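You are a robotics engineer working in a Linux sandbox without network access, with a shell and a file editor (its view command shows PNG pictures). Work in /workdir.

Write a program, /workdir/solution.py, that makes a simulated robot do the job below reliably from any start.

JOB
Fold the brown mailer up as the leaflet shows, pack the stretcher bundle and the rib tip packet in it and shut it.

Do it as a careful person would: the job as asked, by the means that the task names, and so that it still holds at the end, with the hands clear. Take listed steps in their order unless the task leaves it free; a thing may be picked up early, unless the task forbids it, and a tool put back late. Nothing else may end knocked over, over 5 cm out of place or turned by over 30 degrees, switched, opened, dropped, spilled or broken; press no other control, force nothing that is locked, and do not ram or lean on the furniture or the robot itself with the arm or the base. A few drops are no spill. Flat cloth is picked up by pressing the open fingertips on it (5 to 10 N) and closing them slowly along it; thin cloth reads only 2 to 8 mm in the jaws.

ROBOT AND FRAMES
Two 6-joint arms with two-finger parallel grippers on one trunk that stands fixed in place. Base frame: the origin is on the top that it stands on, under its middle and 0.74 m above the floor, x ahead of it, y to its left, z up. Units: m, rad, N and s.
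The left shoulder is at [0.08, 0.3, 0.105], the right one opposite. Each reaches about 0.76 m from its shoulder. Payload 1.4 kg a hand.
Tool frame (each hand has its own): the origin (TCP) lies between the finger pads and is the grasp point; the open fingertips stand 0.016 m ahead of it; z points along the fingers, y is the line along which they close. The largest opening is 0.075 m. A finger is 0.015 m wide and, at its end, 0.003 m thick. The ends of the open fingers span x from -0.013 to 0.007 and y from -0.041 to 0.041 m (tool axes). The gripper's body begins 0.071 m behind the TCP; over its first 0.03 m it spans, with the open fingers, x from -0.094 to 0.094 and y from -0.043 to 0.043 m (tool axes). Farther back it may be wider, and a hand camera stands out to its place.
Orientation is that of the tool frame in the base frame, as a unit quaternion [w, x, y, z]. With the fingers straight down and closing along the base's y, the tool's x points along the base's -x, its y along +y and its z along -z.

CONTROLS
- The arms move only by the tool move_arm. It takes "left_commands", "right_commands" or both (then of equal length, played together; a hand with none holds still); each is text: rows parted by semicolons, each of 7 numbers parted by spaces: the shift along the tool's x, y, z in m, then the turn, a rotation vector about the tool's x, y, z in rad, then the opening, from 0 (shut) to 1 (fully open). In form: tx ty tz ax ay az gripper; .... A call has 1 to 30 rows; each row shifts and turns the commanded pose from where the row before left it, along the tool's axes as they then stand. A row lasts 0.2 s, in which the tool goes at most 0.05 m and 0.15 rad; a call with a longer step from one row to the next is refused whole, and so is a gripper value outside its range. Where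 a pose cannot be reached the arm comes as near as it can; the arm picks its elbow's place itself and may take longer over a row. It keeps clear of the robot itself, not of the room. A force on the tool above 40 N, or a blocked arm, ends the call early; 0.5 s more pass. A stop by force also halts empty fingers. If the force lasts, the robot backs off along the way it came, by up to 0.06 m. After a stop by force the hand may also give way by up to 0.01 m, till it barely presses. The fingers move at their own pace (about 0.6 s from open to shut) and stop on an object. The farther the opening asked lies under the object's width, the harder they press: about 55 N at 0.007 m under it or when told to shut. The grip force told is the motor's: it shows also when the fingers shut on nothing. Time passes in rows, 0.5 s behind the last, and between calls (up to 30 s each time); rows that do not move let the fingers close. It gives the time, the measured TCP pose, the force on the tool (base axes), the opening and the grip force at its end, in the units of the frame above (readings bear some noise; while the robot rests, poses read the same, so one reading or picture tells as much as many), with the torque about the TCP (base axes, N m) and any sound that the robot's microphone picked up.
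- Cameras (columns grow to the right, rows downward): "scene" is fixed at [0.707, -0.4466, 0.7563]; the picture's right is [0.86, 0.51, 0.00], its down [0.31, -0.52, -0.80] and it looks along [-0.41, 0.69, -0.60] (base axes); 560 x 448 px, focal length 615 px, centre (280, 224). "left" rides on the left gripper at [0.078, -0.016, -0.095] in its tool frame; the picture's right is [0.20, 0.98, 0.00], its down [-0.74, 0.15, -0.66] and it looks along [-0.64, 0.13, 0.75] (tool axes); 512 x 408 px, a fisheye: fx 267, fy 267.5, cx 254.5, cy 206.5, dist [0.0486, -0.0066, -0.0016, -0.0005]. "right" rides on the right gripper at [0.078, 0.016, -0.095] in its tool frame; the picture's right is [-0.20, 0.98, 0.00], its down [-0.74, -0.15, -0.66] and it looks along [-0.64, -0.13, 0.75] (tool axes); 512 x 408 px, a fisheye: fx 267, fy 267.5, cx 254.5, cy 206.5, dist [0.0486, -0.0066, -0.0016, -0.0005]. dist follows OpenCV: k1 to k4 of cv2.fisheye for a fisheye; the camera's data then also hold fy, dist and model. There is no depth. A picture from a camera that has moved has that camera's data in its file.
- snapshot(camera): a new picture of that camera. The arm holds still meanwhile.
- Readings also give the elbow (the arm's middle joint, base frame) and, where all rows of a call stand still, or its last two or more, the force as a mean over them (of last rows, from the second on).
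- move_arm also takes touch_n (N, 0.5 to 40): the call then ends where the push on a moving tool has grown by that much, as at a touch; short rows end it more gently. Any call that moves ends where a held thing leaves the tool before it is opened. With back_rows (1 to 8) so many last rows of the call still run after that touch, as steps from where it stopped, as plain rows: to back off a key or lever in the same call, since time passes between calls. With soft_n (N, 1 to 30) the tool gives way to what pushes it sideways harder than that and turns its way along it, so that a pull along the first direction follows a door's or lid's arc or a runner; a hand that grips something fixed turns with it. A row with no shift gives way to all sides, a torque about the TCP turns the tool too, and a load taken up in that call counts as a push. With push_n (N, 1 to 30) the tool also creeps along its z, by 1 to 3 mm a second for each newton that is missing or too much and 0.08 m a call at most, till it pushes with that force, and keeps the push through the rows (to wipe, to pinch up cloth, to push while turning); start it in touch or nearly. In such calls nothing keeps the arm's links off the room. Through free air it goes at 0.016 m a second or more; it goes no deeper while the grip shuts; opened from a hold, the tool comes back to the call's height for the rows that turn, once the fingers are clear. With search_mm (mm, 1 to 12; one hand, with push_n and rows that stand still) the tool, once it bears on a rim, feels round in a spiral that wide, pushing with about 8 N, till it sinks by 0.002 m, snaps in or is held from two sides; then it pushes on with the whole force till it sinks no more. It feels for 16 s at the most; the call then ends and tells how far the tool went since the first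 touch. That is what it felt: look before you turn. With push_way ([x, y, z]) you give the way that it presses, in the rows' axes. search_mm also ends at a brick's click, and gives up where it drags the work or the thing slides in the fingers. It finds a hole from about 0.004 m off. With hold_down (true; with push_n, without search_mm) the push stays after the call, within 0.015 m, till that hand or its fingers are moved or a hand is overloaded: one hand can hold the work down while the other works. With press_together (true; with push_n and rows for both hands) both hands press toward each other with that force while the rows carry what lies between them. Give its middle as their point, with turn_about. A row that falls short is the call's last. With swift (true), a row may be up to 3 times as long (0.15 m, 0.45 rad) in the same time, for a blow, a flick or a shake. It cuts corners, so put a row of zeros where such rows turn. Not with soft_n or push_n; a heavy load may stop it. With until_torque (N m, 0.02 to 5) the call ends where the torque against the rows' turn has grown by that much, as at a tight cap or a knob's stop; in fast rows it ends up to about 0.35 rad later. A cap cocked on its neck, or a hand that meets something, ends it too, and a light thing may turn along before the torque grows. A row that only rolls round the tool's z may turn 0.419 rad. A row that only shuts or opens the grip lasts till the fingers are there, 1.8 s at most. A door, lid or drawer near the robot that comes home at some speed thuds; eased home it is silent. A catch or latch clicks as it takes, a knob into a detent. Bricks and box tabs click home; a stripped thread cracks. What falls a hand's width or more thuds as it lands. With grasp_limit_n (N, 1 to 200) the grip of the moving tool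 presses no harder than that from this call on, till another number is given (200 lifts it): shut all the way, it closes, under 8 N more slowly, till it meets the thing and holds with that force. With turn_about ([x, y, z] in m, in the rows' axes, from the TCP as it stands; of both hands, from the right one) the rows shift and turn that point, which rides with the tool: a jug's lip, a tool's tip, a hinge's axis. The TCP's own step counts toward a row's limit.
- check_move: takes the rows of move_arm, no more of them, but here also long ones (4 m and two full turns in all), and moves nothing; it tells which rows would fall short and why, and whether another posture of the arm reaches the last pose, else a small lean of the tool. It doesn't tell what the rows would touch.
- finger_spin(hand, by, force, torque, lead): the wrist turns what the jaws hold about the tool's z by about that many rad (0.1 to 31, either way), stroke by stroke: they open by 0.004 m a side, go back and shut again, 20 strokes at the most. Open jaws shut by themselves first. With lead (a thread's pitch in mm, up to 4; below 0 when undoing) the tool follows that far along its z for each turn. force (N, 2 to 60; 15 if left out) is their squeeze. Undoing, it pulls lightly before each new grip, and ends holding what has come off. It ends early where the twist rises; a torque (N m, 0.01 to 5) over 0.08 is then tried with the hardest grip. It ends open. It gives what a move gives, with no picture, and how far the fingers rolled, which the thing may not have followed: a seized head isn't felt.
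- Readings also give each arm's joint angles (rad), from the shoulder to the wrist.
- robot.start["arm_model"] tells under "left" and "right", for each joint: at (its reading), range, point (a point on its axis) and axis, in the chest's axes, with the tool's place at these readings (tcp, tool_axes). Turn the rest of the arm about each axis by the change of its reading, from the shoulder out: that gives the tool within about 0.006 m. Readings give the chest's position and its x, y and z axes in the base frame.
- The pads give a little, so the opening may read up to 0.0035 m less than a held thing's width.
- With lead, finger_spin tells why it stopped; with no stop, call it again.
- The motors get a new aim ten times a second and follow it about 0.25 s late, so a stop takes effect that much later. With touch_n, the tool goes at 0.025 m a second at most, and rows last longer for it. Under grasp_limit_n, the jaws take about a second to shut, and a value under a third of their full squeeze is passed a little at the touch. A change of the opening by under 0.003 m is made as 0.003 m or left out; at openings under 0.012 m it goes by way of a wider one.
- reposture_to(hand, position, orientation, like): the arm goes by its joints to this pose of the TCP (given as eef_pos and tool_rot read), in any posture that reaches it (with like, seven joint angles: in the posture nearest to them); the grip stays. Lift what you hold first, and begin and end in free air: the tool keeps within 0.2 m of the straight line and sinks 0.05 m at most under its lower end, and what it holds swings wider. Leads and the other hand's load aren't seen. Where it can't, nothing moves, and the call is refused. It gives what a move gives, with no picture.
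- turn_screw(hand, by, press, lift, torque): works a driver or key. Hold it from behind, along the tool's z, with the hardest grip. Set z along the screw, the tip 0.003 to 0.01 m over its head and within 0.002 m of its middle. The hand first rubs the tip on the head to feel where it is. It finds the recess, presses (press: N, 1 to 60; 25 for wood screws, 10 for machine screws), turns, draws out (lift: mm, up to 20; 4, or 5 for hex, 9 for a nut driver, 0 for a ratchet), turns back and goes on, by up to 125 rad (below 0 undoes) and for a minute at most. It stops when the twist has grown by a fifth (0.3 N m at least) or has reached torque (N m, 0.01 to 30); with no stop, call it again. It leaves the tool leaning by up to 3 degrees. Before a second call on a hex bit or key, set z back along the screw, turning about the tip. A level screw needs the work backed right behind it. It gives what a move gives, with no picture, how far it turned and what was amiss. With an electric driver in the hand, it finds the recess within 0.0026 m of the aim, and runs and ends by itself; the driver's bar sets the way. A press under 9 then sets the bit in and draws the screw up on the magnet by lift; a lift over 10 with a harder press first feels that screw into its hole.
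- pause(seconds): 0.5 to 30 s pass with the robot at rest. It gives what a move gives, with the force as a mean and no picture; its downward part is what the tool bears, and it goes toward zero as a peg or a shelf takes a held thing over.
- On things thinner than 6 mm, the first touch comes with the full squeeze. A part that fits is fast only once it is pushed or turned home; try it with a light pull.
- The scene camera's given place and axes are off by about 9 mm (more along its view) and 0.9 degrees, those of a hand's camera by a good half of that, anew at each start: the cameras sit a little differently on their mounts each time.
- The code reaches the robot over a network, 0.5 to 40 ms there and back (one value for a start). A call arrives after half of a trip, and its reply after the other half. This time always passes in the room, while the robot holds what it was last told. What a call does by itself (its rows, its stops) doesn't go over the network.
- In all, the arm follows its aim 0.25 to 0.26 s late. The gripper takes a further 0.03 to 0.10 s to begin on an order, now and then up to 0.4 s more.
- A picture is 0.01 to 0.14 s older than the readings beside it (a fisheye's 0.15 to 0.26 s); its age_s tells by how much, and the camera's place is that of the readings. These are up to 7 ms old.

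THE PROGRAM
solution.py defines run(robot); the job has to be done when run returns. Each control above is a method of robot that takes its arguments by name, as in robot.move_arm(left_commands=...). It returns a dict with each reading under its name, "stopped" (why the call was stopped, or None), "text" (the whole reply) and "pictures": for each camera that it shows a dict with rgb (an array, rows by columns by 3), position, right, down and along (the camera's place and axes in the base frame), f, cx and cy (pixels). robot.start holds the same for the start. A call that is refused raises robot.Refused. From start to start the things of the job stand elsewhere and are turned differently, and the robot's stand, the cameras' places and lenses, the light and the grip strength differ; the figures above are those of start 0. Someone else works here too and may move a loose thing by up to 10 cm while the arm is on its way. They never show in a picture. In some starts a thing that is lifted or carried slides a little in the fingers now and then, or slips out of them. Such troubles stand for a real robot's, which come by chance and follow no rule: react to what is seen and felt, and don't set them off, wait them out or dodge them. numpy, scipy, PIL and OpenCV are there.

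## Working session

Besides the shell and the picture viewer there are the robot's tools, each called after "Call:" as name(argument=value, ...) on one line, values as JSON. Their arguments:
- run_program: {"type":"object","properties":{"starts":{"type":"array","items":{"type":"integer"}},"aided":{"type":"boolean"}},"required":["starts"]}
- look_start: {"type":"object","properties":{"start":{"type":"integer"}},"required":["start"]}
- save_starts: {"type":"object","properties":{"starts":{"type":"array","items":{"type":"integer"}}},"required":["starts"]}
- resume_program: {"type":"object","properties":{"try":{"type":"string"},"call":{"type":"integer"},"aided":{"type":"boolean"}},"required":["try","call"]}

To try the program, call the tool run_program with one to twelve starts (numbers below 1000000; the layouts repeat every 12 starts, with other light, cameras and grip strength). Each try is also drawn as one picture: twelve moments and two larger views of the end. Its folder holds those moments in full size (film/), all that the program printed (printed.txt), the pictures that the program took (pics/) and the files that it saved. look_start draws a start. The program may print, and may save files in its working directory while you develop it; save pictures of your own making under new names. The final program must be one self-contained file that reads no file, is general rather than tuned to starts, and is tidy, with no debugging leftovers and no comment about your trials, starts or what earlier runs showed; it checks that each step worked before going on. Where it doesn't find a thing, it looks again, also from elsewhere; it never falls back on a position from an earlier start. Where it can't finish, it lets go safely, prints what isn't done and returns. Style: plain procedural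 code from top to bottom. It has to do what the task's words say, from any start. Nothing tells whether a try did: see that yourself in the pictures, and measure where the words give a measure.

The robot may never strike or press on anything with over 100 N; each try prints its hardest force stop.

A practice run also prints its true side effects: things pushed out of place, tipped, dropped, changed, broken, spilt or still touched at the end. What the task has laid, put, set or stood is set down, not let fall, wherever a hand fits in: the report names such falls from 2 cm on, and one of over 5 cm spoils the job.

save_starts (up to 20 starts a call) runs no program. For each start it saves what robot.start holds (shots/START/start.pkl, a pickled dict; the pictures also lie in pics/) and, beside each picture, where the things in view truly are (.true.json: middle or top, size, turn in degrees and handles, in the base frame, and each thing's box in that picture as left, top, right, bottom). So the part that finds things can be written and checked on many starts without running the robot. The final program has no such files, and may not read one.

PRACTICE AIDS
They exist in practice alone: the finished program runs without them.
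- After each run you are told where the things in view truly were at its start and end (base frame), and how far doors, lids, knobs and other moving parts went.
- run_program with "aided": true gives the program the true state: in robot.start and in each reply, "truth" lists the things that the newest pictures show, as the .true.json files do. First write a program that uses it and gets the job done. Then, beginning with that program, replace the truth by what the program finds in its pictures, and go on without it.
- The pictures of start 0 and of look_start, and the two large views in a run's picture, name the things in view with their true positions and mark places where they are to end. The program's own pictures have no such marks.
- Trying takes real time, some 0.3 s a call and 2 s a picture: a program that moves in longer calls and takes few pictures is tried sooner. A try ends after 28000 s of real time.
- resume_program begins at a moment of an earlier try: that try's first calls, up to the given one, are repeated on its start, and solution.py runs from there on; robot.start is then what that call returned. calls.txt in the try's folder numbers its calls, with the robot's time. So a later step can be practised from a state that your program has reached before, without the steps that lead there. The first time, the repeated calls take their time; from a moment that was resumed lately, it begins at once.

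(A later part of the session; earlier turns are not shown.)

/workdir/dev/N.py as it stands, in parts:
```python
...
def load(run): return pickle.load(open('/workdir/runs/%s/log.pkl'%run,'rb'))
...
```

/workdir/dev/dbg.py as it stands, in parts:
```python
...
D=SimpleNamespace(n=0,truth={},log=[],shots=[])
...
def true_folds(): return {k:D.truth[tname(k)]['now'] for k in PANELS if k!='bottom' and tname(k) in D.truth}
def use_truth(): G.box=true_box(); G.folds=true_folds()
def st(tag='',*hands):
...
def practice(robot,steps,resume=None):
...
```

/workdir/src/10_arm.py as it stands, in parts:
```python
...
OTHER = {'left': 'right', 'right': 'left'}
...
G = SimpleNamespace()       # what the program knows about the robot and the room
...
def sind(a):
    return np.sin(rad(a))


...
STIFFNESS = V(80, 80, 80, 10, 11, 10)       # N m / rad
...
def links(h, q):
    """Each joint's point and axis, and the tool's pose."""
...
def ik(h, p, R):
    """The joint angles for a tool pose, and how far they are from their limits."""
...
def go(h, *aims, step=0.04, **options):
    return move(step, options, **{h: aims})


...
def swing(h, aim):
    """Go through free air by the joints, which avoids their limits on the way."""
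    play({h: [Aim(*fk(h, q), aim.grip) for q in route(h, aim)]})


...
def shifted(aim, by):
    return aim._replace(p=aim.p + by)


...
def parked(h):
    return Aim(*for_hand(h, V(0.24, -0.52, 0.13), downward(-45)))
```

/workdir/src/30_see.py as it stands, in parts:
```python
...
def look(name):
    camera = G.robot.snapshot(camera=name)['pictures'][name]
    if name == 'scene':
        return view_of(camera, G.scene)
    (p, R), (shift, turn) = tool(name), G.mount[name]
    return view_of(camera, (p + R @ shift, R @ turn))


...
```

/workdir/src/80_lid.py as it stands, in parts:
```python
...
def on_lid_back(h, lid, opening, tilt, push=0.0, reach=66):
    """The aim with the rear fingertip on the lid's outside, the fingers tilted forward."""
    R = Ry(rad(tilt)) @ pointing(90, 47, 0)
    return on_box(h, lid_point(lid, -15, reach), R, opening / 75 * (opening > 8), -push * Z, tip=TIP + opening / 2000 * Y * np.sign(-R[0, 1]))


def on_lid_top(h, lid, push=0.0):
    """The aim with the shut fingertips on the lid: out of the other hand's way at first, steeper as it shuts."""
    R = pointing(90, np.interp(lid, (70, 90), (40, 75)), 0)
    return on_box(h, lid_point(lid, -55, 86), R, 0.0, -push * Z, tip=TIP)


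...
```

```bash
cd /workdir
cd dev; cat > w12.py <<'E'
from N import *
import sys
for run,a,b in (('054_start5',322,331),('057_start5',322,340),('058_start5',322,331)):
    L=load(run); print(run)
    for e in L['log']:
        if a<=e['n']<=b:
            r=e['r']; T=e['truth']; 
            out='%d L%.0f t%.0f'%(e['n'],T['brown mailer lid']['now'],T['brown mailer tuck flap']['now'])
            for h in ('right',)+(('left',) if e['n']>328 and run[2]=='7' else ()):
                w,x,y,z=r[h+'_tool_rot']; R=Rotation.from_quat([x,y,z,w]).as_matrix(); q=ik(h,np.array(r[h+'_eef_pos']),R)[0]; qc=ik(h,*e['command'][h])[0]
                P,A,p,R=links(h,q); J=np.hstack([np.cross(A,p-P),A]); W=np.linalg.solve(J,STIFFNESS*(qc-q))
                out+=' | w%.1f grip %.1f F %s tau %s W %s'%(1000*r[h+'_width'],r[h+'_gripper_force'],r[h+'_contact_force'],(STIFFNESS*(qc-q)).round(1),W[:3].round(1))
            print(out)
E
python3 w12.py
```

```text
054_start5
322 L-1 t72 | w55.6 grip 0.1 F [-2.2, 2.7, 3.6] tau [ 0.3 -0.   0.1 -0.   0.   0. ] W [-1.6 -0.  -0.6]
325 L2 t91 | w55.6 grip 0.1 F [-0.8, 2.4, 2.0] tau [ 0.1  0.1  0.8  0.1 -0.   0. ] W [-0.7 -1.5 -3. ]
326 L3 t106 | w48.6 grip 0.4 F [0.4, -0.4, 2.7] tau [-0.1  1.6  0.6  0.4 -0.1  0.1] W [ 1.1  4.2 -0.9]
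327 L7 t122 | w42.7 grip 0.3 F [-1.9, -0.5, -0.6] tau [0.  1.4 0.1 0.4 0.  0.1] W [1.9 4.4 1.3]
328 L14 t134 | w38.1 grip 1.2 F [-3.3, -1.2, 1.6] tau [-0.6  2.1 -0.1  0.1  0.2 -0.1] W [7.5 4.3 1. ]
329 L20 t141 | w37.8 grip 2.6 F [-7.6, -3.3, 1.7] tau [-0.4  2.1  0.2 -0.3  0.4 -0.1] W [ 6.6  3.6 -1.8]
330 L33 t141 | w37.8 grip 3.0 F [-8.2, -3.7, 2.8] tau [-0.4  2.   0.2 -0.5  0.4 -0.2] W [ 5.6  2.5 -3. ]
331 L44 t141 | w38.1 grip 3.5 F [-8.0, -3.3, 3.3] tau [-0.3  2.2  0.2 -0.6  0.4 -0.2] W [ 6.3  2.5 -3.7]
057_start5
322 L2 t84 | w57.7 grip 0.1 F [-1.1, 4.0, 4.8] tau [ 0.6  0.2  0.7  0.   0.  -0. ] W [-2.5 -0.4 -2.7]
323 L4 t109 | w49.7 grip 0.9 F [-0.5, 2.6, 5.1] tau [-0.5  0.9  1.4  0.2 -0.2  0.1] W [ 2.5 -0.6 -4.5]
324 L5 t127 | w37.8 grip 0.2 F [-2.4, -2.7, -0.8] tau [ 0.1  1.6 -0.3  0.5 -0.2  0.3] W [1.4 6.4 3.1]
325 L0 t152 | w24.1 grip 0.8 F [-1.9, -1.6, 0.1] tau [-0.   2.   0.3  0.5 -0.2  0.2] W [4.  5.  0.8]
326 L11 t172 | w7.7 grip 15.4 F [-1.2, -2.7, 2.4] tau [ 0.2  2.5  0.7  0.6 -0.2  0.3] W [ 5.   5.  -0.5]
327 L65 t172 | w7.3 grip 14.5 F [-2.2, 2.0, 3.9] tau [ 0.1  1.9  0.6 -0.2  0.6 -0.1] W [ 3.2 -0.2 -4.9]
328 L65 t172 | w7.3 grip 14.6 F [-1.8, 1.7, 3.3] tau [ 0.1  1.9  0.5 -0.2  0.6 -0.2] W [ 4.1 -0.3 -4.7]
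329 L67 t172 | w7.3 grip 14.9 F [-3.0, 1.6, 3.4] tau [ 0.2  1.7  0.5 -0.1  0.5 -0.1] W [ 3.6 -0.1 -4.2] | w0.0 grip 40.1 F [1.0, 0.0, 4.4] tau [ 0.3  2.4  0.7  0.   0.3 -0. ] W [ 5.4 -3.4 -4. ]
330 L67 t152 | w20.3 grip 2.5 F [6.3, 0.1, 0.6] tau [ 0.7 -0.9  1.  -0.2  0.5  0.1] W [-10.4   2.6  -1.9] | w0.0 grip 40.1 F [0.0, -0.4, 2.8] tau [ 0.3  1.9  0.4  0.   0.2 -0. ] W [ 4.9 -3.2 -2.7]
331 L68 t127 | w34.7 grip 1.5 F [4.4, -0.4, 1.8] tau [ 0.9 -0.8  1.1 -0.2  0.4  0. ] W [-10.    1.1  -2.9] | w0.0 grip 40.5 F [0.0, 0.6, 2.1] tau [ 0.3  1.8  0.5 -0.   0.2  0. ] W [ 4.2 -3.  -3.1]
332 L66 t106 | w50.8 grip 0.2 F [2.2, 0.8, 2.3] tau [ 0.5 -0.3  0.9 -0.1  0.3 -0. ] W [-5.6 -0.2 -3.1] | w0.0 grip 39.5 F [-0.2, 0.1, 2.2] tau [ 0.2  1.9  0.3  0.   0.2 -0. ] W [ 5.6 -2.8 -2.3]
333 L66 t106 | w67.9 grip 0.0 F [4.5, 1.7, 2.5] tau [ 0.4 -0.3 -0.1 -0.   0.1 -0. ] W [-1.7  0.9  0.4] | w0.0 grip 39.3 F [-0.7, 0.2, 2.8] tau [ 0.2  2.   0.3  0.   0.2 -0. ] W [ 5.9 -2.9 -2.1]
334 L66 t106 | w67.9 grip 0.1 F [3.9, 0.3, 0.6] tau [ 0.1 -0.9 -1.   0.1  0.   0. ] W [-0.4 -0.2  4.2] | w0.0 grip 40.5 F [-0.1, 0.4, 2.7] tau [ 0.3  1.9  0.3  0.   0.2 -0. ] W [ 5.1 -3.2 -2.2]
335 L66 t106 | w67.9 grip 0.1 F [-0.9, 2.5, -0.9] tau [ 0.4  0.2 -0.5  0.1  0.1  0.2] W [ 3.2 -1.1  2.4] | w0.0 grip 39.7 F [-0.8, 0.8, 3.7] tau [ 0.2  2.   0.1  0.   0.2 -0. ] W [ 6.4 -3.1 -1.6]
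336 L82 t103 | w67.9 grip 0.2 F [-1.3, 2.3, -1.7] tau [ 0.4 -0.1 -0.2  0.1  0.1  0.2] W [1.6 0.8 1. ] | w0.0 grip 40.2 F [-3.0, 2.8, 0.7] tau [ 0.   1.4 -0.7  0.2  0.3 -0. ] W [ 7.1 -4.5  2.2]
337 L92 t103 | w67.9 grip 0.2 F [-1.6, 2.3, -1.5] tau [ 0.4 -0.2 -0.   0.1  0.1  0.2] W [1.1 1.5 0.4] | w0.0 grip 39.6 F [-2.8, 3.8, 2.4] tau [ 0.1  2.8 -0.9  0.   0.3  0. ] W [ 10.  -10.5   1.6]
338 L92 t103 | w67.9 grip 0.1 F [-2.1, 3.5, -2.6] tau [ 0.4 -0.2 -0.   0.1  0.1  0.2] W [1.  1.7 0.3] | w0.0 grip 40.2 F [-2.8, 1.9, 8.9] tau [0.3 4.4 0.8 0.1 0.3 0. ] W [ 8.2 -9.9 -4.7]
339 L92 t103 | w67.9 grip 0.1 F [-1.9, 3.2, -0.8] tau [ 0.4 -0.2 -0.   0.1  0.1  0.2] W [1.  1.7 0.3] | w0.0 grip 40.0 F [-3.6, 4.0, 16.4] tau [ 0.2  6.3  3.4  0.1  0.3 -0. ] W [  5.2  -6.1 -14.1]
340 L92 t103 | w67.9 grip 0.0 F [-2.3, 2.7, -1.4] tau [ 0.4 -0.2 -0.   0.1  0.1  0.2] W [1.  1.7 0.3] | w0.0 grip 40.2 F [0.1, -0.3, 23.1] tau [-0.2  7.9  5.4  0.1  0.2  0. ] W [  3.5  -2.9 -22. ]
058_start5
322 L1 t84 | w57.7 grip 0.0 F [-0.2, 2.8, 3.7] tau [ 0.3  0.1  0.7  0.  -0.  -0. ] W [-1.2 -1.2 -2.8]
323 L4 t109 | w49.7 grip 0.9 F [-2.0, 2.0, 2.5] tau [-0.1  0.9  1.4  0.2 -0.1  0.1] W [ 0.6 -0.4 -4.6]
324 L4 t130 | w37.8 grip 0.3 F [-2.0, -1.7, 0.5] tau [ 0.1  1.8  0.1  0.6 -0.2  0.3] W [1.5 6.1 2. ]
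325 L9 t140 | w37.8 grip 0.9 F [-3.0, -0.3, 0.1] tau [-0.8  2.1  0.4  0.6  0.2  0.1] W [6.4 3.1 0.5]
326 L45 t140 | w38.8 grip 5.3 F [-4.2, -0.3, 4.1] tau [-0.1  2.3 -0.3 -0.3  0.8 -0.1] W [ 9.   2.7 -3.7]
327 L44 t140 | w38.8 grip 4.9 F [-4.1, -1.1, 5.1] tau [-0.1  2.1 -0.  -0.4  0.8 -0.1] W [ 6.5  2.9 -4.5]
328 L48 t140 | w39.2 grip 8.5 F [-3.5, -1.7, 2.8] tau [-0.   1.8 -0.3 -0.3  0.7 -0.1] W [ 6.7  2.6 -3.2]
329 L39 t140 | w42.3 grip 4.1 F [3.5, 0.3, 3.9] tau [ 0.7 -0.3  1.1 -0.4  0.7 -0.2] W [-7.6  1.4 -4.3]
330 L28 t136 | w49.0 grip 3.6 F [2.9, -0.2, 4.8] tau [ 1.1  0.   1.6 -0.2  0.6 -0.3] W [-7.8  1.1 -6.1]
331 L21 t118 | w68.9 grip 3.7 F [3.7, 1.6, 4.8] tau [ 1.1 -0.5  1.6 -0.2  0.2 -0.4] W [-7.7 -1.6 -6. ]
```

```bash
cd /workdir
cat > dev/x1.py <<'E'
def wedge(h,L,t,d=36):
    w=2*d*sind((180-t)/2)+3
    return on_lid_back(h,L,w,max(-28,L+t/2-90),0,105-d)
def lower():
    h='right'
    first = shifted(on_lid_back(h, 0, 56, -30, reach=84), -0.004 * G.box[1][:, 0])
    swing(h, shifted(first, 0.04 * Z)); go(h, first, step=0.015); st('on',h)
    for L,t in ((3,100),(8,115),(20,118),(35,118),(50,118),(58,118),(66,118)):
        go(h,wedge(h,L,t),step=0.008); st('wedge %d %d'%(L,t),h)
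    look('scene')
def finish():
    h,g='right','left'
    use_truth()
    swing(g, shifted(on_lid_top(g, 68), 0.04 * Z))
    go(g, on_lid_top(g, 68), step=0.01)
    st('held', h, g)
    for opening, tilt, lid in ((44, 25, 67), (52, 12, 65), (68, 0, 58)):
        go(h, on_lid_back(h, lid, opening, tilt, 0, 69), step=0.02)
        st('open %d' % opening, h, g)
    go(h, shifted(G.aim[h], 0.05 * Z), step=0.02)
    swing(h, parked(h))
    st('alone', g)
    for lid, push in ((80, 0), (90, 2), (90, 10)):
        go(g, on_lid_top(g, lid, push), step=0.006)
        st('top %d %d' % (lid, push), g)
    go(g, on_lid_top(g, 90), shifted(on_lid_top(g, 90), 0.06 * Z), step=0.008)
    st('off', g)
    G.reply = G.robot.pause(seconds=10)
    look('scene')
    st('off', g)
def run(robot): practice(robot,[lower],'055_start5/s320')
D.quiet=['right','left']
E
dev/mk dev/x1.py
```

```text
(no output)
```

Call:
resume_program(try="055_start5", call=320, aided=true)

```text
start 5: the program ran to its end; ended at 669 s after 10 calls; force stops 0; side effects: spares box lid is still touched; spares box flap is still touched; picture: runs/059_start5/film.png
truly, at the start (base frame, m): brown mailer middle [0.166, 0.118, 0.002], turned 87.0 degrees; stretcher bundle middle [0.071, 0.634, 0.018], turned 77.0 degrees; brown mailer inside top [0.162, 0.118, 0.003], turned 87.0 degrees; rib tip packet middle [0.034, 0.496, 0.019], turned -12.0 degrees; brown mailer right front ear middle [0.258, 0.234, 0.002], turned to -0.0 degrees (shut 90.0, open 0.0); brown mailer right inner wall middle [0.178, 0.319, 0.002], turned to 0.0 degrees (shut 90.0, open 0.0); brown mailer right wall top middle [0.176, 0.285, 0.002], turned to 0.0 degrees (shut 90.0, open 0.0); brown mailer right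 outer wall middle [0.174, 0.25, 0.002], turned to -0.0 degrees (shut 90.0, open 0.0); brown mailer front wall middle [0.251, 0.113, 0.002], turned to 0.0 degrees (shut 90.0, open 0.0); brown mailer right back ear middle [0.09, 0.244, 0.002], turned to 0.0 degrees (shut 90.0, open 0.0); brown mailer left inner wall middle [0.154, -0.084, 0.002], turned to 0.0 degrees (shut 90.0, open 0.0); brown mailer left front ear middle [0.243, -0.008, 0.002], turned to -0.0 degrees (shut 90.0, open 0.0); brown mailer left wall top middle [0.156, -0.049, 0.002], turned to 0.0 degrees (shut 90.0, open 0.0); brown mailer back wall middle [0.081, 0.123, 0.002], turned to -0.0 degrees (shut 90.0, open 0.0); brown mailer left outer wall middle [0.158, -0.015, 0.002], turned to -0.0 degrees (shut 90.0, open 0.0); brown mailer right lid wing middle [0.004, 0.24, 0.002], turned to 0.0 degrees (shut 90.0, open 0.0)
truly, at the end (base frame, m): brown mailer middle [0.261, -0.006, 0.002], turned 78.0 degrees; stretcher bundle middle [0.071, 0.634, 0.018], turned 77.0 degrees; rib tip packet middle [0.034, 0.496, 0.019], turned -12.0 degrees; brown mailer tuck flap middle [0.29, -0.012, 0.103], turned to 125.1 degrees (shut 90.0, open 0.0); brown mailer lid middle [0.249, -0.003, 0.098], turned to 49.1 degrees (shut 90.0, open 0.0); brown mailer left lid wing middle [0.244, -0.095, 0.08], turned to 88.1 degrees (shut 90.0, open 0.0); brown mailer front wall middle [0.313, -0.017, 0.033], turned to 90.7 degrees (shut 90.0, open 0.0); brown mailer left wall top middle [0.24, -0.101, 0.065], turned to 81.4 degrees (shut 90.0, open 0.0); brown mailer left inner wall middle [0.241, -0.098, 0.035], turned to 97.8 degrees (shut 90.0, open 0.0); brown mailer back wall middle [0.208, 0.005, 0.033],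 turned to 91.2 degrees (shut 90.0, open 0.0); brown mailer left outer wall middle [0.24, -0.105, 0.033], turned to 89.6 degrees (shut 90.0, open 0.0); brown mailer right lid wing middle [0.282, 0.082, 0.08], turned to 88.1 degrees (shut 90.0, open 0.0); brown mailer right inner wall middle [0.28, 0.086, 0.033], turned to 87.6 degrees (shut 90.0, open 0.0); brown mailer right outer wall middle [0.282, 0.093, 0.033], turned to 89.6 degrees (shut 90.0, open 0.0); goods board middle [0.059, 0.59, 0.005], turned -15.0 degrees
truly, parts that move: brown mailer right front ear turns from 90 (shut) to 0 (open) degrees: -0 at the start, -0 to -0 on the way, -0 at the end; brown mailer right inner wall turns from 90 (shut) to 0 (open) degrees: 0 at the start, 0 to 87.6 on the way, 87.6 at the end; brown mailer right wall top turns from 90 (shut) to 0 (open) degrees: 0 at the start, 0 to 91.7 on the way, 91.7 at the end; brown mailer right outer wall turns from 90 (shut) to 0 (open) degrees: -0 at the start, -0 to 89.6 on the way, 89.6 at the end; brown mailer front wall turns from 90 (shut) to 0 (open) degrees: 0 at the start, 0 to 91.1 on the way, 90.7 at the end; brown mailer right back ear turns from 90 (shut) to 0 (open) degrees: 0 at the start, 0 to 0 on the way, 0 at the end; brown mailer left inner wall turns from 90 (shut) to 0 (open) degrees: 0 at the start, 0 to 97.8 on the way, 97.8 at the end; brown mailer left front ear turns from 90 (shut) to 0 (open) degrees: -0 at the start, -0 to -0 on the way, -0 at the end
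322 on box 242,-3,0 th -13 |fw=91 bw=90 lt=81 Llw=88 Rlw=88 | r tip [-34 -15 166] err [1 1 3] 1deg w55.6
323 wedge 3 100 box 242,-3,0 th -13 |fw=91 bw=90 l=3 lt=98 Llw=88 Rlw=88 | r tip [-28 -12 154] err [1 4 8] 2deg w49.7
324 wedge 8 115 box 245,-4,0 th -12 |fw=91 bw=91 l=5 lt=107 Llw=88 Rlw=88 | r tip [-28 -11 151] err [2 4 8] 2deg w42.7
325 wedge 20 118 box 247,-4,0 th -12 |fw=91 bw=91 l=10 lt=115 Llw=88 Rlw=88 | r tip [-17 -11 143] err [0 4 9] 3deg w39.9
326 wedge 35 118 box 250,-3,0 th -12 |fw=91 bw=91 l=18 lt=122 Llw=88 Rlw=88 | r tip [ -7 -10 133] err [-4  7 12] 3deg w39.9
327 wedge 50 118 box 250,-3,0 th -12 |fw=91 bw=91 l=31 lt=124 Llw=88 Rlw=88 | r tip [  7 -10 119] err [-2  7 15] 4deg w39.9
328 wedge 58 118 box 250,-3,0 th -12 |fw=91 bw=91 l=40 lt=125 Llw=88 Rlw=88 | r tip [ 13 -11 108] err [-1  7 14] 3deg w39.9
329 wedge 66 118 box 250,-3,0 th -12 |fw=91 bw=91 l=49 lt=125 Llw=88 Rlw=88 | r tip [ 17 -10  96] err [ 0  7 13] 3deg w40.3
330 == lower done box 250,-3,0 th -12 |fw=91 bw=91 l=49 lt=125 Llw=88 Rlw=88
```

```bash
cd /workdir && python3 - <<'E'
p='dev/x1.py'; s=open(p).read()
s=s.replace('''    use_truth()
''','''    use_truth()
    for L in (66,70,74,78,82):
        go(h,wedge(h,66,118)._replace(force=-(L-62)/2*Z),step=0.008); st('more %d'%L,h)
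        if true_folds()['lid']>63: break
''')
s=s.replace("practice(robot,[lower],'055_start5/s320')","practice(robot,[finish],'059_start5/s330')")
s=s.replace("on_lid_top(g, 68), step=0.01)","on_lid_top(g, 68,2), step=0.01)").replace("((80, 0), (90, 2), (90, 10))","((80, 2), (90, 4), (90, 12))")
open(p,'w').write(s)
E
dev/mk dev/x1.py
```

```text
(no output)
```

Call:
resume_program(try="059_start5", call=330, aided=true)

```text
start 5: the program ran to its end; ended at 713 s after 17 calls; force stops 0; side effects: none; picture: runs/060_start5/film.png
truly, at the start (base frame, m): brown mailer middle [0.166, 0.118, 0.002], turned 87.0 degrees; stretcher bundle middle [0.071, 0.634, 0.018], turned 77.0 degrees; brown mailer inside top [0.162, 0.118, 0.003], turned 87.0 degrees; rib tip packet middle [0.034, 0.496, 0.019], turned -12.0 degrees; brown mailer right front ear middle [0.258, 0.234, 0.002], turned to -0.0 degrees (shut 90.0, open 0.0); brown mailer right inner wall middle [0.178, 0.319, 0.002], turned to 0.0 degrees (shut 90.0, open 0.0); brown mailer right wall top middle [0.176, 0.285, 0.002], turned to 0.0 degrees (shut 90.0, open 0.0); brown mailer right outer wall middle [0.174, 0.25, 0.002], turned to -0.0 degrees (shut 90.0, open 0.0); brown mailer front wall middle [0.251, 0.113, 0.002], turned to 0.0 degrees (shut 90.0, open 0.0); brown mailer right back ear middle [0.09, 0.244, 0.002], turned to 0.0 degrees (shut 90.0, open 0.0); brown mailer left inner wall middle [0.154, -0.084, 0.002], turned to 0.0 degrees (shut 90.0, open 0.0); brown mailer left front ear middle [0.243, -0.008, 0.002], turned to -0.0 degrees (shut 90.0, open 0.0); brown mailer left wall top middle [0.156, -0.049, 0.002], turned to 0.0 degrees (shut 90.0, open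 0.0); brown mailer back wall middle [0.081, 0.123, 0.002], turned to -0.0 degrees (shut 90.0, open 0.0); brown mailer left outer wall middle [0.158, -0.015, 0.002], turned to -0.0 degrees (shut 90.0, open 0.0); brown mailer right lid wing middle [0.004, 0.24, 0.002], turned to 0.0 degrees (shut 90.0, open 0.0)
truly, at the end (base frame, m): stretcher bundle middle [0.071, 0.634, 0.018], turned 77.0 degrees; rib tip packet middle [0.034, 0.496, 0.019], turned -12.0 degrees; brown mailer right wall top middle [0.279, 0.087, 0.064], turned to 91.7 degrees (shut 90.0, open 0.0); brown mailer lid middle [0.255, -0.008, 0.062], turned to 91.3 degrees (shut 90.0, open 0.0); brown mailer right inner wall middle [0.278, 0.084, 0.033], turned to 87.7 degrees (shut 90.0, open 0.0); brown mailer right outer wall middle [0.28, 0.091, 0.033], turned to 89.6 degrees (shut 90.0, open 0.0); brown mailer front wall middle [0.309, -0.021, 0.033], turned to 89.2 degrees (shut 90.0, open 0.0); brown mailer left wall top middle [0.233, -0.103, 0.065], turned to 81.4 degrees (shut 90.0, open 0.0); brown mailer left lid wing middle [0.233, -0.095, 0.039], turned to 89.1 degrees (shut 90.0, open 0.0); brown mailer left outer wall middle [0.232, -0.106, 0.033], turned to 89.6 degrees (shut 90.0, open 0.0)
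truly, parts that move: brown mailer right front ear turns from 90 (shut) to 0 (open) degrees: -0 at the start, -0 to -0 on the way, -0 at the end; brown mailer right inner wall turns from 90 (shut) to 0 (open) degrees: 0 at the start, 0 to 87.7 on the way, 87.7 at the end; brown mailer right wall top turns from 90 (shut) to 0 (open) degrees: 0 at the start, 0 to 91.7 on the way, 91.7 at the end; brown mailer right outer wall turns from 90 (shut) to 0 (open) degrees: -0 at the start, -0 to 89.6 on the way, 89.6 at the end; brown mailer front wall turns from 90 (shut) to 0 (open) degrees: 0 at the start, 0 to 91.1 on the way, 89.2 at the end; brown mailer right back ear turns from 90 (shut) to 0 (open) degrees: 0 at the start, 0 to 0 on the way, 0 at the end; brown mailer left inner wall turns from 90 (shut) to 0 (open) degrees: 0 at the start, 0 to 0 on the way, 0 at the end; brown mailer left front ear turns from 90 (shut) to 0 (open) degrees: -0 at the start, -0 to -0 on the way, -0 at the end
331 more 66 box 250,-3,0 th -12 |fw=91 bw=91 l=53 lt=123 Llw=88 Rlw=88 | r tip [ 22 -11  91] err [-3  4  8] 2deg w40.3
332 more 70 box 249,-3,0 th -12 |fw=91 bw=91 l=56 lt=122 Llw=88 Rlw=88 | r tip [ 24 -11  88] err [-1  3  5] 2deg w40.3
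333 more 74 box 249,-4,0 th -12 |fw=91 bw=91 l=61 lt=119 Llw=88 Rlw=88 | r tip [ 27 -12  84] err [1 2 1] 1deg w40.3
334 more 78 box 247,-7,0 th -13 |fw=91 bw=91 l=68 lt=115 Llw=89 Rlw=89 | r tip [ 30 -11  76] err [ 2 -1 -6] 1deg w40.3
  ! 336 stopped stopped in row 4 (right hand): the held thing left the tool; the commanded pose is now the measured one
336 held box 246,-6,0 th -12 |fw=91 bw=91 l=68 lt=114 Llw=89 Rlw=89 | r tip [ 30 -11  77] err [ 2  0 -5] 1deg w39.9 | l tip [25 64 96] err [0 0 0] 0deg w0.0
337 open 44 box 244,-5,0 th -14 |fw=90 bw=91 l=68 lt=105 Llw=89 Rlw=89 | r tip [ 37   0 102] err [ 3 10 17] 4deg w44.1 | l tip [25 65 96] err [0 0 0] 0deg w0.0
338 open 52 box 244,-5,0 th -14 |fw=90 bw=91 l=68 lt=105 Llw=89 Rlw=89 | r tip [ 40   0 108] err [ 1  9 18] 4deg w52.2 | l tip [25 65 96] err [0 0 0] 0deg w0.0
339 open 68 box 244,-5,0 th -14 |fw=90 bw=91 l=68 lt=105 Llw=89 Rlw=89 | r tip [ 44  -2 121] err [ 1  8 18] 4deg w67.9 | l tip [25 65 96] err [0 0 0] 0deg w0.0
341 alone box 244,-5,0 th -14 |fw=90 bw=91 l=68 lt=105 Llw=89 Rlw=89 | l tip [25 64 97] err [0 0 0] 0deg w0.0
342 top 80 2 box 245,-5,6 th -14 pitch 6 roll -1 |fw=90 bw=91 l=78 lt=100 Llw=89 Rlw=89 | l tip [22 59 79] err [-3  2  0] 1deg w0.0
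343 top 90 4 box 245,-5,4 th -14 pitch 4 roll -1 |fw=89 bw=91 l=90 lt=90 Llw=89 Rlw=89 | l tip [24 59 64] err [-6  1 -2] 1deg w0.0
344 top 90 12 box 245,-5,0 th -14 |fw=89 bw=91 l=91 lt=88 Llw=89 Rlw=89 | l tip [23 59 60] err [-11   0  -6] 3deg w0.0
345 off box 245,-5,0 th -14 |fw=89 bw=91 l=91 lt=88 Llw=89 Rlw=89 | l tip [ 32  57 120] err [-2 -2 -6] 1deg w0.0
347 off box 245,-5,0 th -14 |fw=89 bw=91? l=91 lt=88? Llw=89? Rlw=89 | l tip [ 33  57 121] err [-1 -2 -5] 1deg w0.0
347 == finish done box 245,-5,0 th -14 |fw=89 bw=91? l=91 lt=88? Llw=89? Rlw=89
```

```bash
cd /workdir
cd dev; sed -i "s/for run,a,b in .*/for run,a,b in (('051_start5',258,270),('052_start5',299,305),('060_start5',331,338)):/; s/(('left',) if e\['n'\]>328 and run\[2\]=='7' else ())/(('left',) if run[2]!='2' else ())/; s/T\['brown mailer tuck flap'\]\['now'\])/T['brown mailer tuck flap' if run[2]!='2' else 'brown mailer left lid wing']['now'])/; s/ W %s'%/'%/; s/,W\[:3\].round(1))/)/" w12.py; python3 w12.py; grep -v "^ *see" ../runs/051_start5/printed.txt | cut -c1-200 | head -20
```

```text
051_start5
258 L-0 t-0 | w33.6 grip 0.0 F [-1.5, 1.7, -0.8] tau [-0.5  0.1 -0.7  0.2  0.1  0.1] | w2.1 grip 52.2 F [2.1, 2.1, 0.7] tau [ 0.7 -0.4  0.2 -0.   0.   0.1]
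259 L-0 t-0 | w33.6 grip 0.0 F [-1.4, 2.4, -1.5] tau [-0.5  0.1 -0.7  0.2  0.1  0.1] | w2.1 grip 52.3 F [-1.9, 1.1, 7.3] tau [0.7 1.3 2.1 0.2 1.1 0.1]
260 L-0 t-0 | w44.4 grip 0.0 F [1.4, -2.7, -6.3] tau [ 0.9 -1.7  1.  -0.1  0.1  0.1] | w2.1 grip 51.6 F [-1.0, 0.1, 6.9] tau [0.8 1.1 2.2 0.2 1.1 0.1]
261 L-0 t-0 | w44.4 grip 0.1 F [-0.4, 3.3, 4.3] tau [ 0.7 -1.4  1.4 -0.1  0.1  0.1] | w2.1 grip 51.8 F [-2.5, 0.3, 7.0] tau [0.8 1.3 2.1 0.2 1.1 0.1]
262 L-0 t2 | w44.4 grip 0.0 F [-1.6, 0.5, -2.3] tau [-0.1 -0.4 -1.   0.1  0.1 -0.1] | w2.1 grip 52.2 F [-1.4, -0.4, 7.3] tau [0.8 1.3 2.1 0.2 1.1 0.1]
263 L1 t10 | w54.2 grip 0.0 F [-1.0, 1.8, 0.8] tau [-0.4 -0.6  0.1  0.   0.6 -0.1] | w2.1 grip 52.1 F [-1.6, -2.6, 7.5] tau [ 0.8  1.1  2.1  0.3  1.1 -0.3]
264 L2 t17 | w65.8 grip 0.0 F [-5.5, 3.3, 7.9] tau [-1.4  1.1  2.   0.2  0.9 -0.2] | w2.4 grip 51.7 F [-0.6, -4.9, 6.3] tau [ 0.8  0.8  2.4  0.3  1.1 -0.7]
265 L2 t68 | w69.6 grip 0.0 F [-1.8, 3.6, 6.9] tau [-1.5  2.1  2.   0.7  0.7 -0.1] | w2.4 grip 52.3 F [-1.7, -4.3, 6.4] tau [ 0.8  0.8  2.3  0.3  1.1 -0.7]
266 L1 t109 | w65.5 grip 0.0 F [-2.0, 4.8, 7.9] tau [-0.3  1.6  2.8  0.9  0.4  0.1] | w2.1 grip 51.9 F [-0.5, -3.1, 5.7] tau [ 0.9  0.8  2.3  0.3  1.1 -0.5]
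267 L1 t130 | w54.6 grip 0.8 F [0.3, 0.5, 1.1] tau [ 0.7  0.7  0.6  0.6 -0.3  0.2] | w2.1 grip 52.6 F [-2.1, 0.8, 7.1] tau [0.8 0.7 2.3 0.1 1.2 0.2]
268 L2 t156 | w24.8 grip 49.8 F [3.5, -2.0, 2.1] tau [ 1.8 -0.9  1.1 -0.8 -0.2  0. ] | w2.1 grip 52.3 F [-2.1, 2.2, 5.6] tau [0.8 0.8 2.4 0.1 1.2 0.4]
269 L2 t58 | w69.6 grip 0.6 F [1.1, 3.2, 0.2] tau [ 1.1 -0.5 -0.8  0.1 -0.1  0.1] | w2.1 grip 52.1 F [-0.8, 1.3, 6.9] tau [0.7 0.9 2.1 0.1 1.2 0.3]
270 L2 t72 | w69.6 grip 0.1 F [-2.6, 4.1, -2.3] tau [-0.4 -0.   0.1  0.1  0.1  0.1] | w2.1 grip 52.1 F [-0.4, 2.4, 7.6] tau [0.8 0.6 2.4 0.1 1.2 0.3]
052_start5
299 L-1 t0 | w39.5 grip 0.1 F [3.1, -3.2, 1.1] tau [ 0.3 -0.9  1.4  0.  -0.2  0. ]
300 L-1 t0 | w39.5 grip 0.0 F [0.7, -1.8, 1.8] tau [ 0.8 -1.2  1.  -0.1 -0.2  0.2]
301 L7 t30 | w60.2 grip 0.1 F [-1.5, -4.8, -0.7] tau [ 1.2  0.4 -0.8 -0.2 -0.6  0.1]
302 L-2 t133 | w50.0 grip 0.3 F [5.4, -1.7, -0.5] tau [ 1.3 -0.8  0.8  0.1 -0.3  0.1]
303 L1 t172 | w6.6 grip 51.6 F [3.5, -6.8, 1.1] tau [ 2.3 -1.2  1.2 -0.4 -0.   0.2]
304 L-1 t88 | w65.5 grip 0.1 F [-0.6, 3.4, 0.3] tau [-0.2  0.1 -0.7  0.   0.1  0. ]
305 L-1 t88 | w65.5 grip 0.0 F [-0.3, 2.2, -0.2] tau [-0.7  1.  -1.4  0.1  0.1 -0.1]
060_start5
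331 L53 t123 | w40.3 grip 2.5 F [-4.3, 0.2, 3.0] tau [-0.3  2.1  0.1  0.2  0.5 -0.2] | w33.6 grip 0.0 F [-1.7, -2.3, -0.8] tau [-0.2  0.9 -1.   0.1  0.2  0.1]
332 L56 t122 | w40.3 grip 2.6 F [-0.5, 1.4, 4.6] tau [-0.2  1.8  1.1  0.1  0.7 -0.1] | w33.6 grip 0.1 F [-1.8, -2.1, -1.5] tau [-0.1  0.8 -1.   0.1  0.2  0.1]
333 L61 t119 | w40.3 grip 2.5 F [0.9, 1.4, 5.7] tau [-0.   1.8  1.6  0.2  0.8 -0.1] | w33.6 grip 0.0 F [-1.8, -2.3, -1.0] tau [-0.1  0.8 -1.   0.1  0.2  0.1]
334 L68 t115 | w40.3 grip 2.7 F [1.3, 1.5, 5.9] tau [-0.2  1.7  1.8  0.1  0.6 -0.1] | w33.6 grip 0.0 F [-1.5, -2.2, -1.6] tau [-0.1  0.8 -1.   0.1  0.2  0.1]
335 L69 t114 | w40.3 grip 2.4 F [0.0, 0.8, 3.6] tau [-0.2  1.7  1.7  0.1  0.6 -0.2] | w0.0 grip 40.2 F [3.7, -0.8, 1.5] tau [ 0.8 -0.  -0.3 -0.1 -0.1 -0. ]
336 L68 t114 | w39.9 grip 1.0 F [-0.4, 0.2, 0.9] tau [-0.2  1.6  1.9  0.2  0.8 -0.2] | w0.0 grip 39.9 F [0.5, 1.6, 0.1] tau [ 0.7  1.7 -0.4 -0.   0.1  0.1]
337 L68 t105 | w44.1 grip 0.1 F [5.7, 0.3, 0.8] tau [ 0.8  0.3  2.7  0.1  0.7 -0.1] | w0.0 grip 40.4 F [0.1, -0.3, 0.3] tau [0. 0. 0. 0. 0. 0.]
338 L68 t105 | w52.2 grip 0.1 F [2.6, 1.6, 1.0] tau [ 1.2  0.6  2.3  0.1  0.7 -0.2] | w0.0 grip 40.5 F [-0.6, 0.5, 0.4] tau [0. 0. 0. 0. 0. 0.]
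259 lid held box 238,-19,0 th -17 |fw=90 bw=90 | l tip [-56  65 113] err [ 1  3 -2] 1deg w2.1
262 follow [ 0.2 -1.1  1.7] box 239,-19,0 th -17 |fw=90 bw=90 | r tip [-83 -35 208] err [-2  1 -5] 1deg w44.4 | l tip [-57  65 113] err [ 1  3 -2] 1deg w2.1
263 follow [ 1.6 -1.8  2.1] box 242,-19,0 th -15 |fw=90 bw=90 lt=10 | r tip [-71 -34 208] err [ 1  0 -1] 0deg w54.2 | l tip [-54  66 113] err [ 4  2 -2] 2deg w2.1
264 follow [ 5.4 -1.5 -0.9] box 246,-17,0 th -13 |fw=90 bw=90 l=2 lt=17 | r tip [-66 -34 205] err [1 0 8] 1deg w65.8 | l tip [-52  64 113] err [ 8  2 -2] 4deg w2.4
265 follow [ 6.1 -1.9 -1. ] box 246,-17,0 th -13 |fw=90 bw=91 l=2 lt=68 | r tip [-46 -34 181] err [13  1  0] 4deg w69.6 | l tip [-52  64 113] err [ 8  2 -2] 4deg w2.4
266 follow [ 5.8 -2.5  0.6] box 245,-18,0 th -14 |fw=90 bw=91 lt=109 | r tip [-43 -37 156] err [13 -2 -6] 3deg w65.5 | l tip [-53  65 113] err [ 7  2 -2] 3deg w2.1
267 follow [ 3.3 -1.4  5.2] box 238,-19,3 th -18 pitch -3 roll 0 |fw=90 bw=91 lt=130 | r tip [-31 -54 126] err [  9 -18 -21] 6deg w54.6 | l tip [-52  64 114] err [ 0  2 -3] 1deg w2.1
268 flat box 237,-21,4 th -19 pitch -4 roll 0 |fw=90 bw=90 l=2 lt=156 | r tip [-37 -54 116] err [  6 -18 -10] 6deg w24.8 | l tip [-51  65 114] err [ 0  2 -2] 1deg w2.1
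275 == tuck done box 239,-20,0 th -17 |fw=90? bw=90? lt=72?
```

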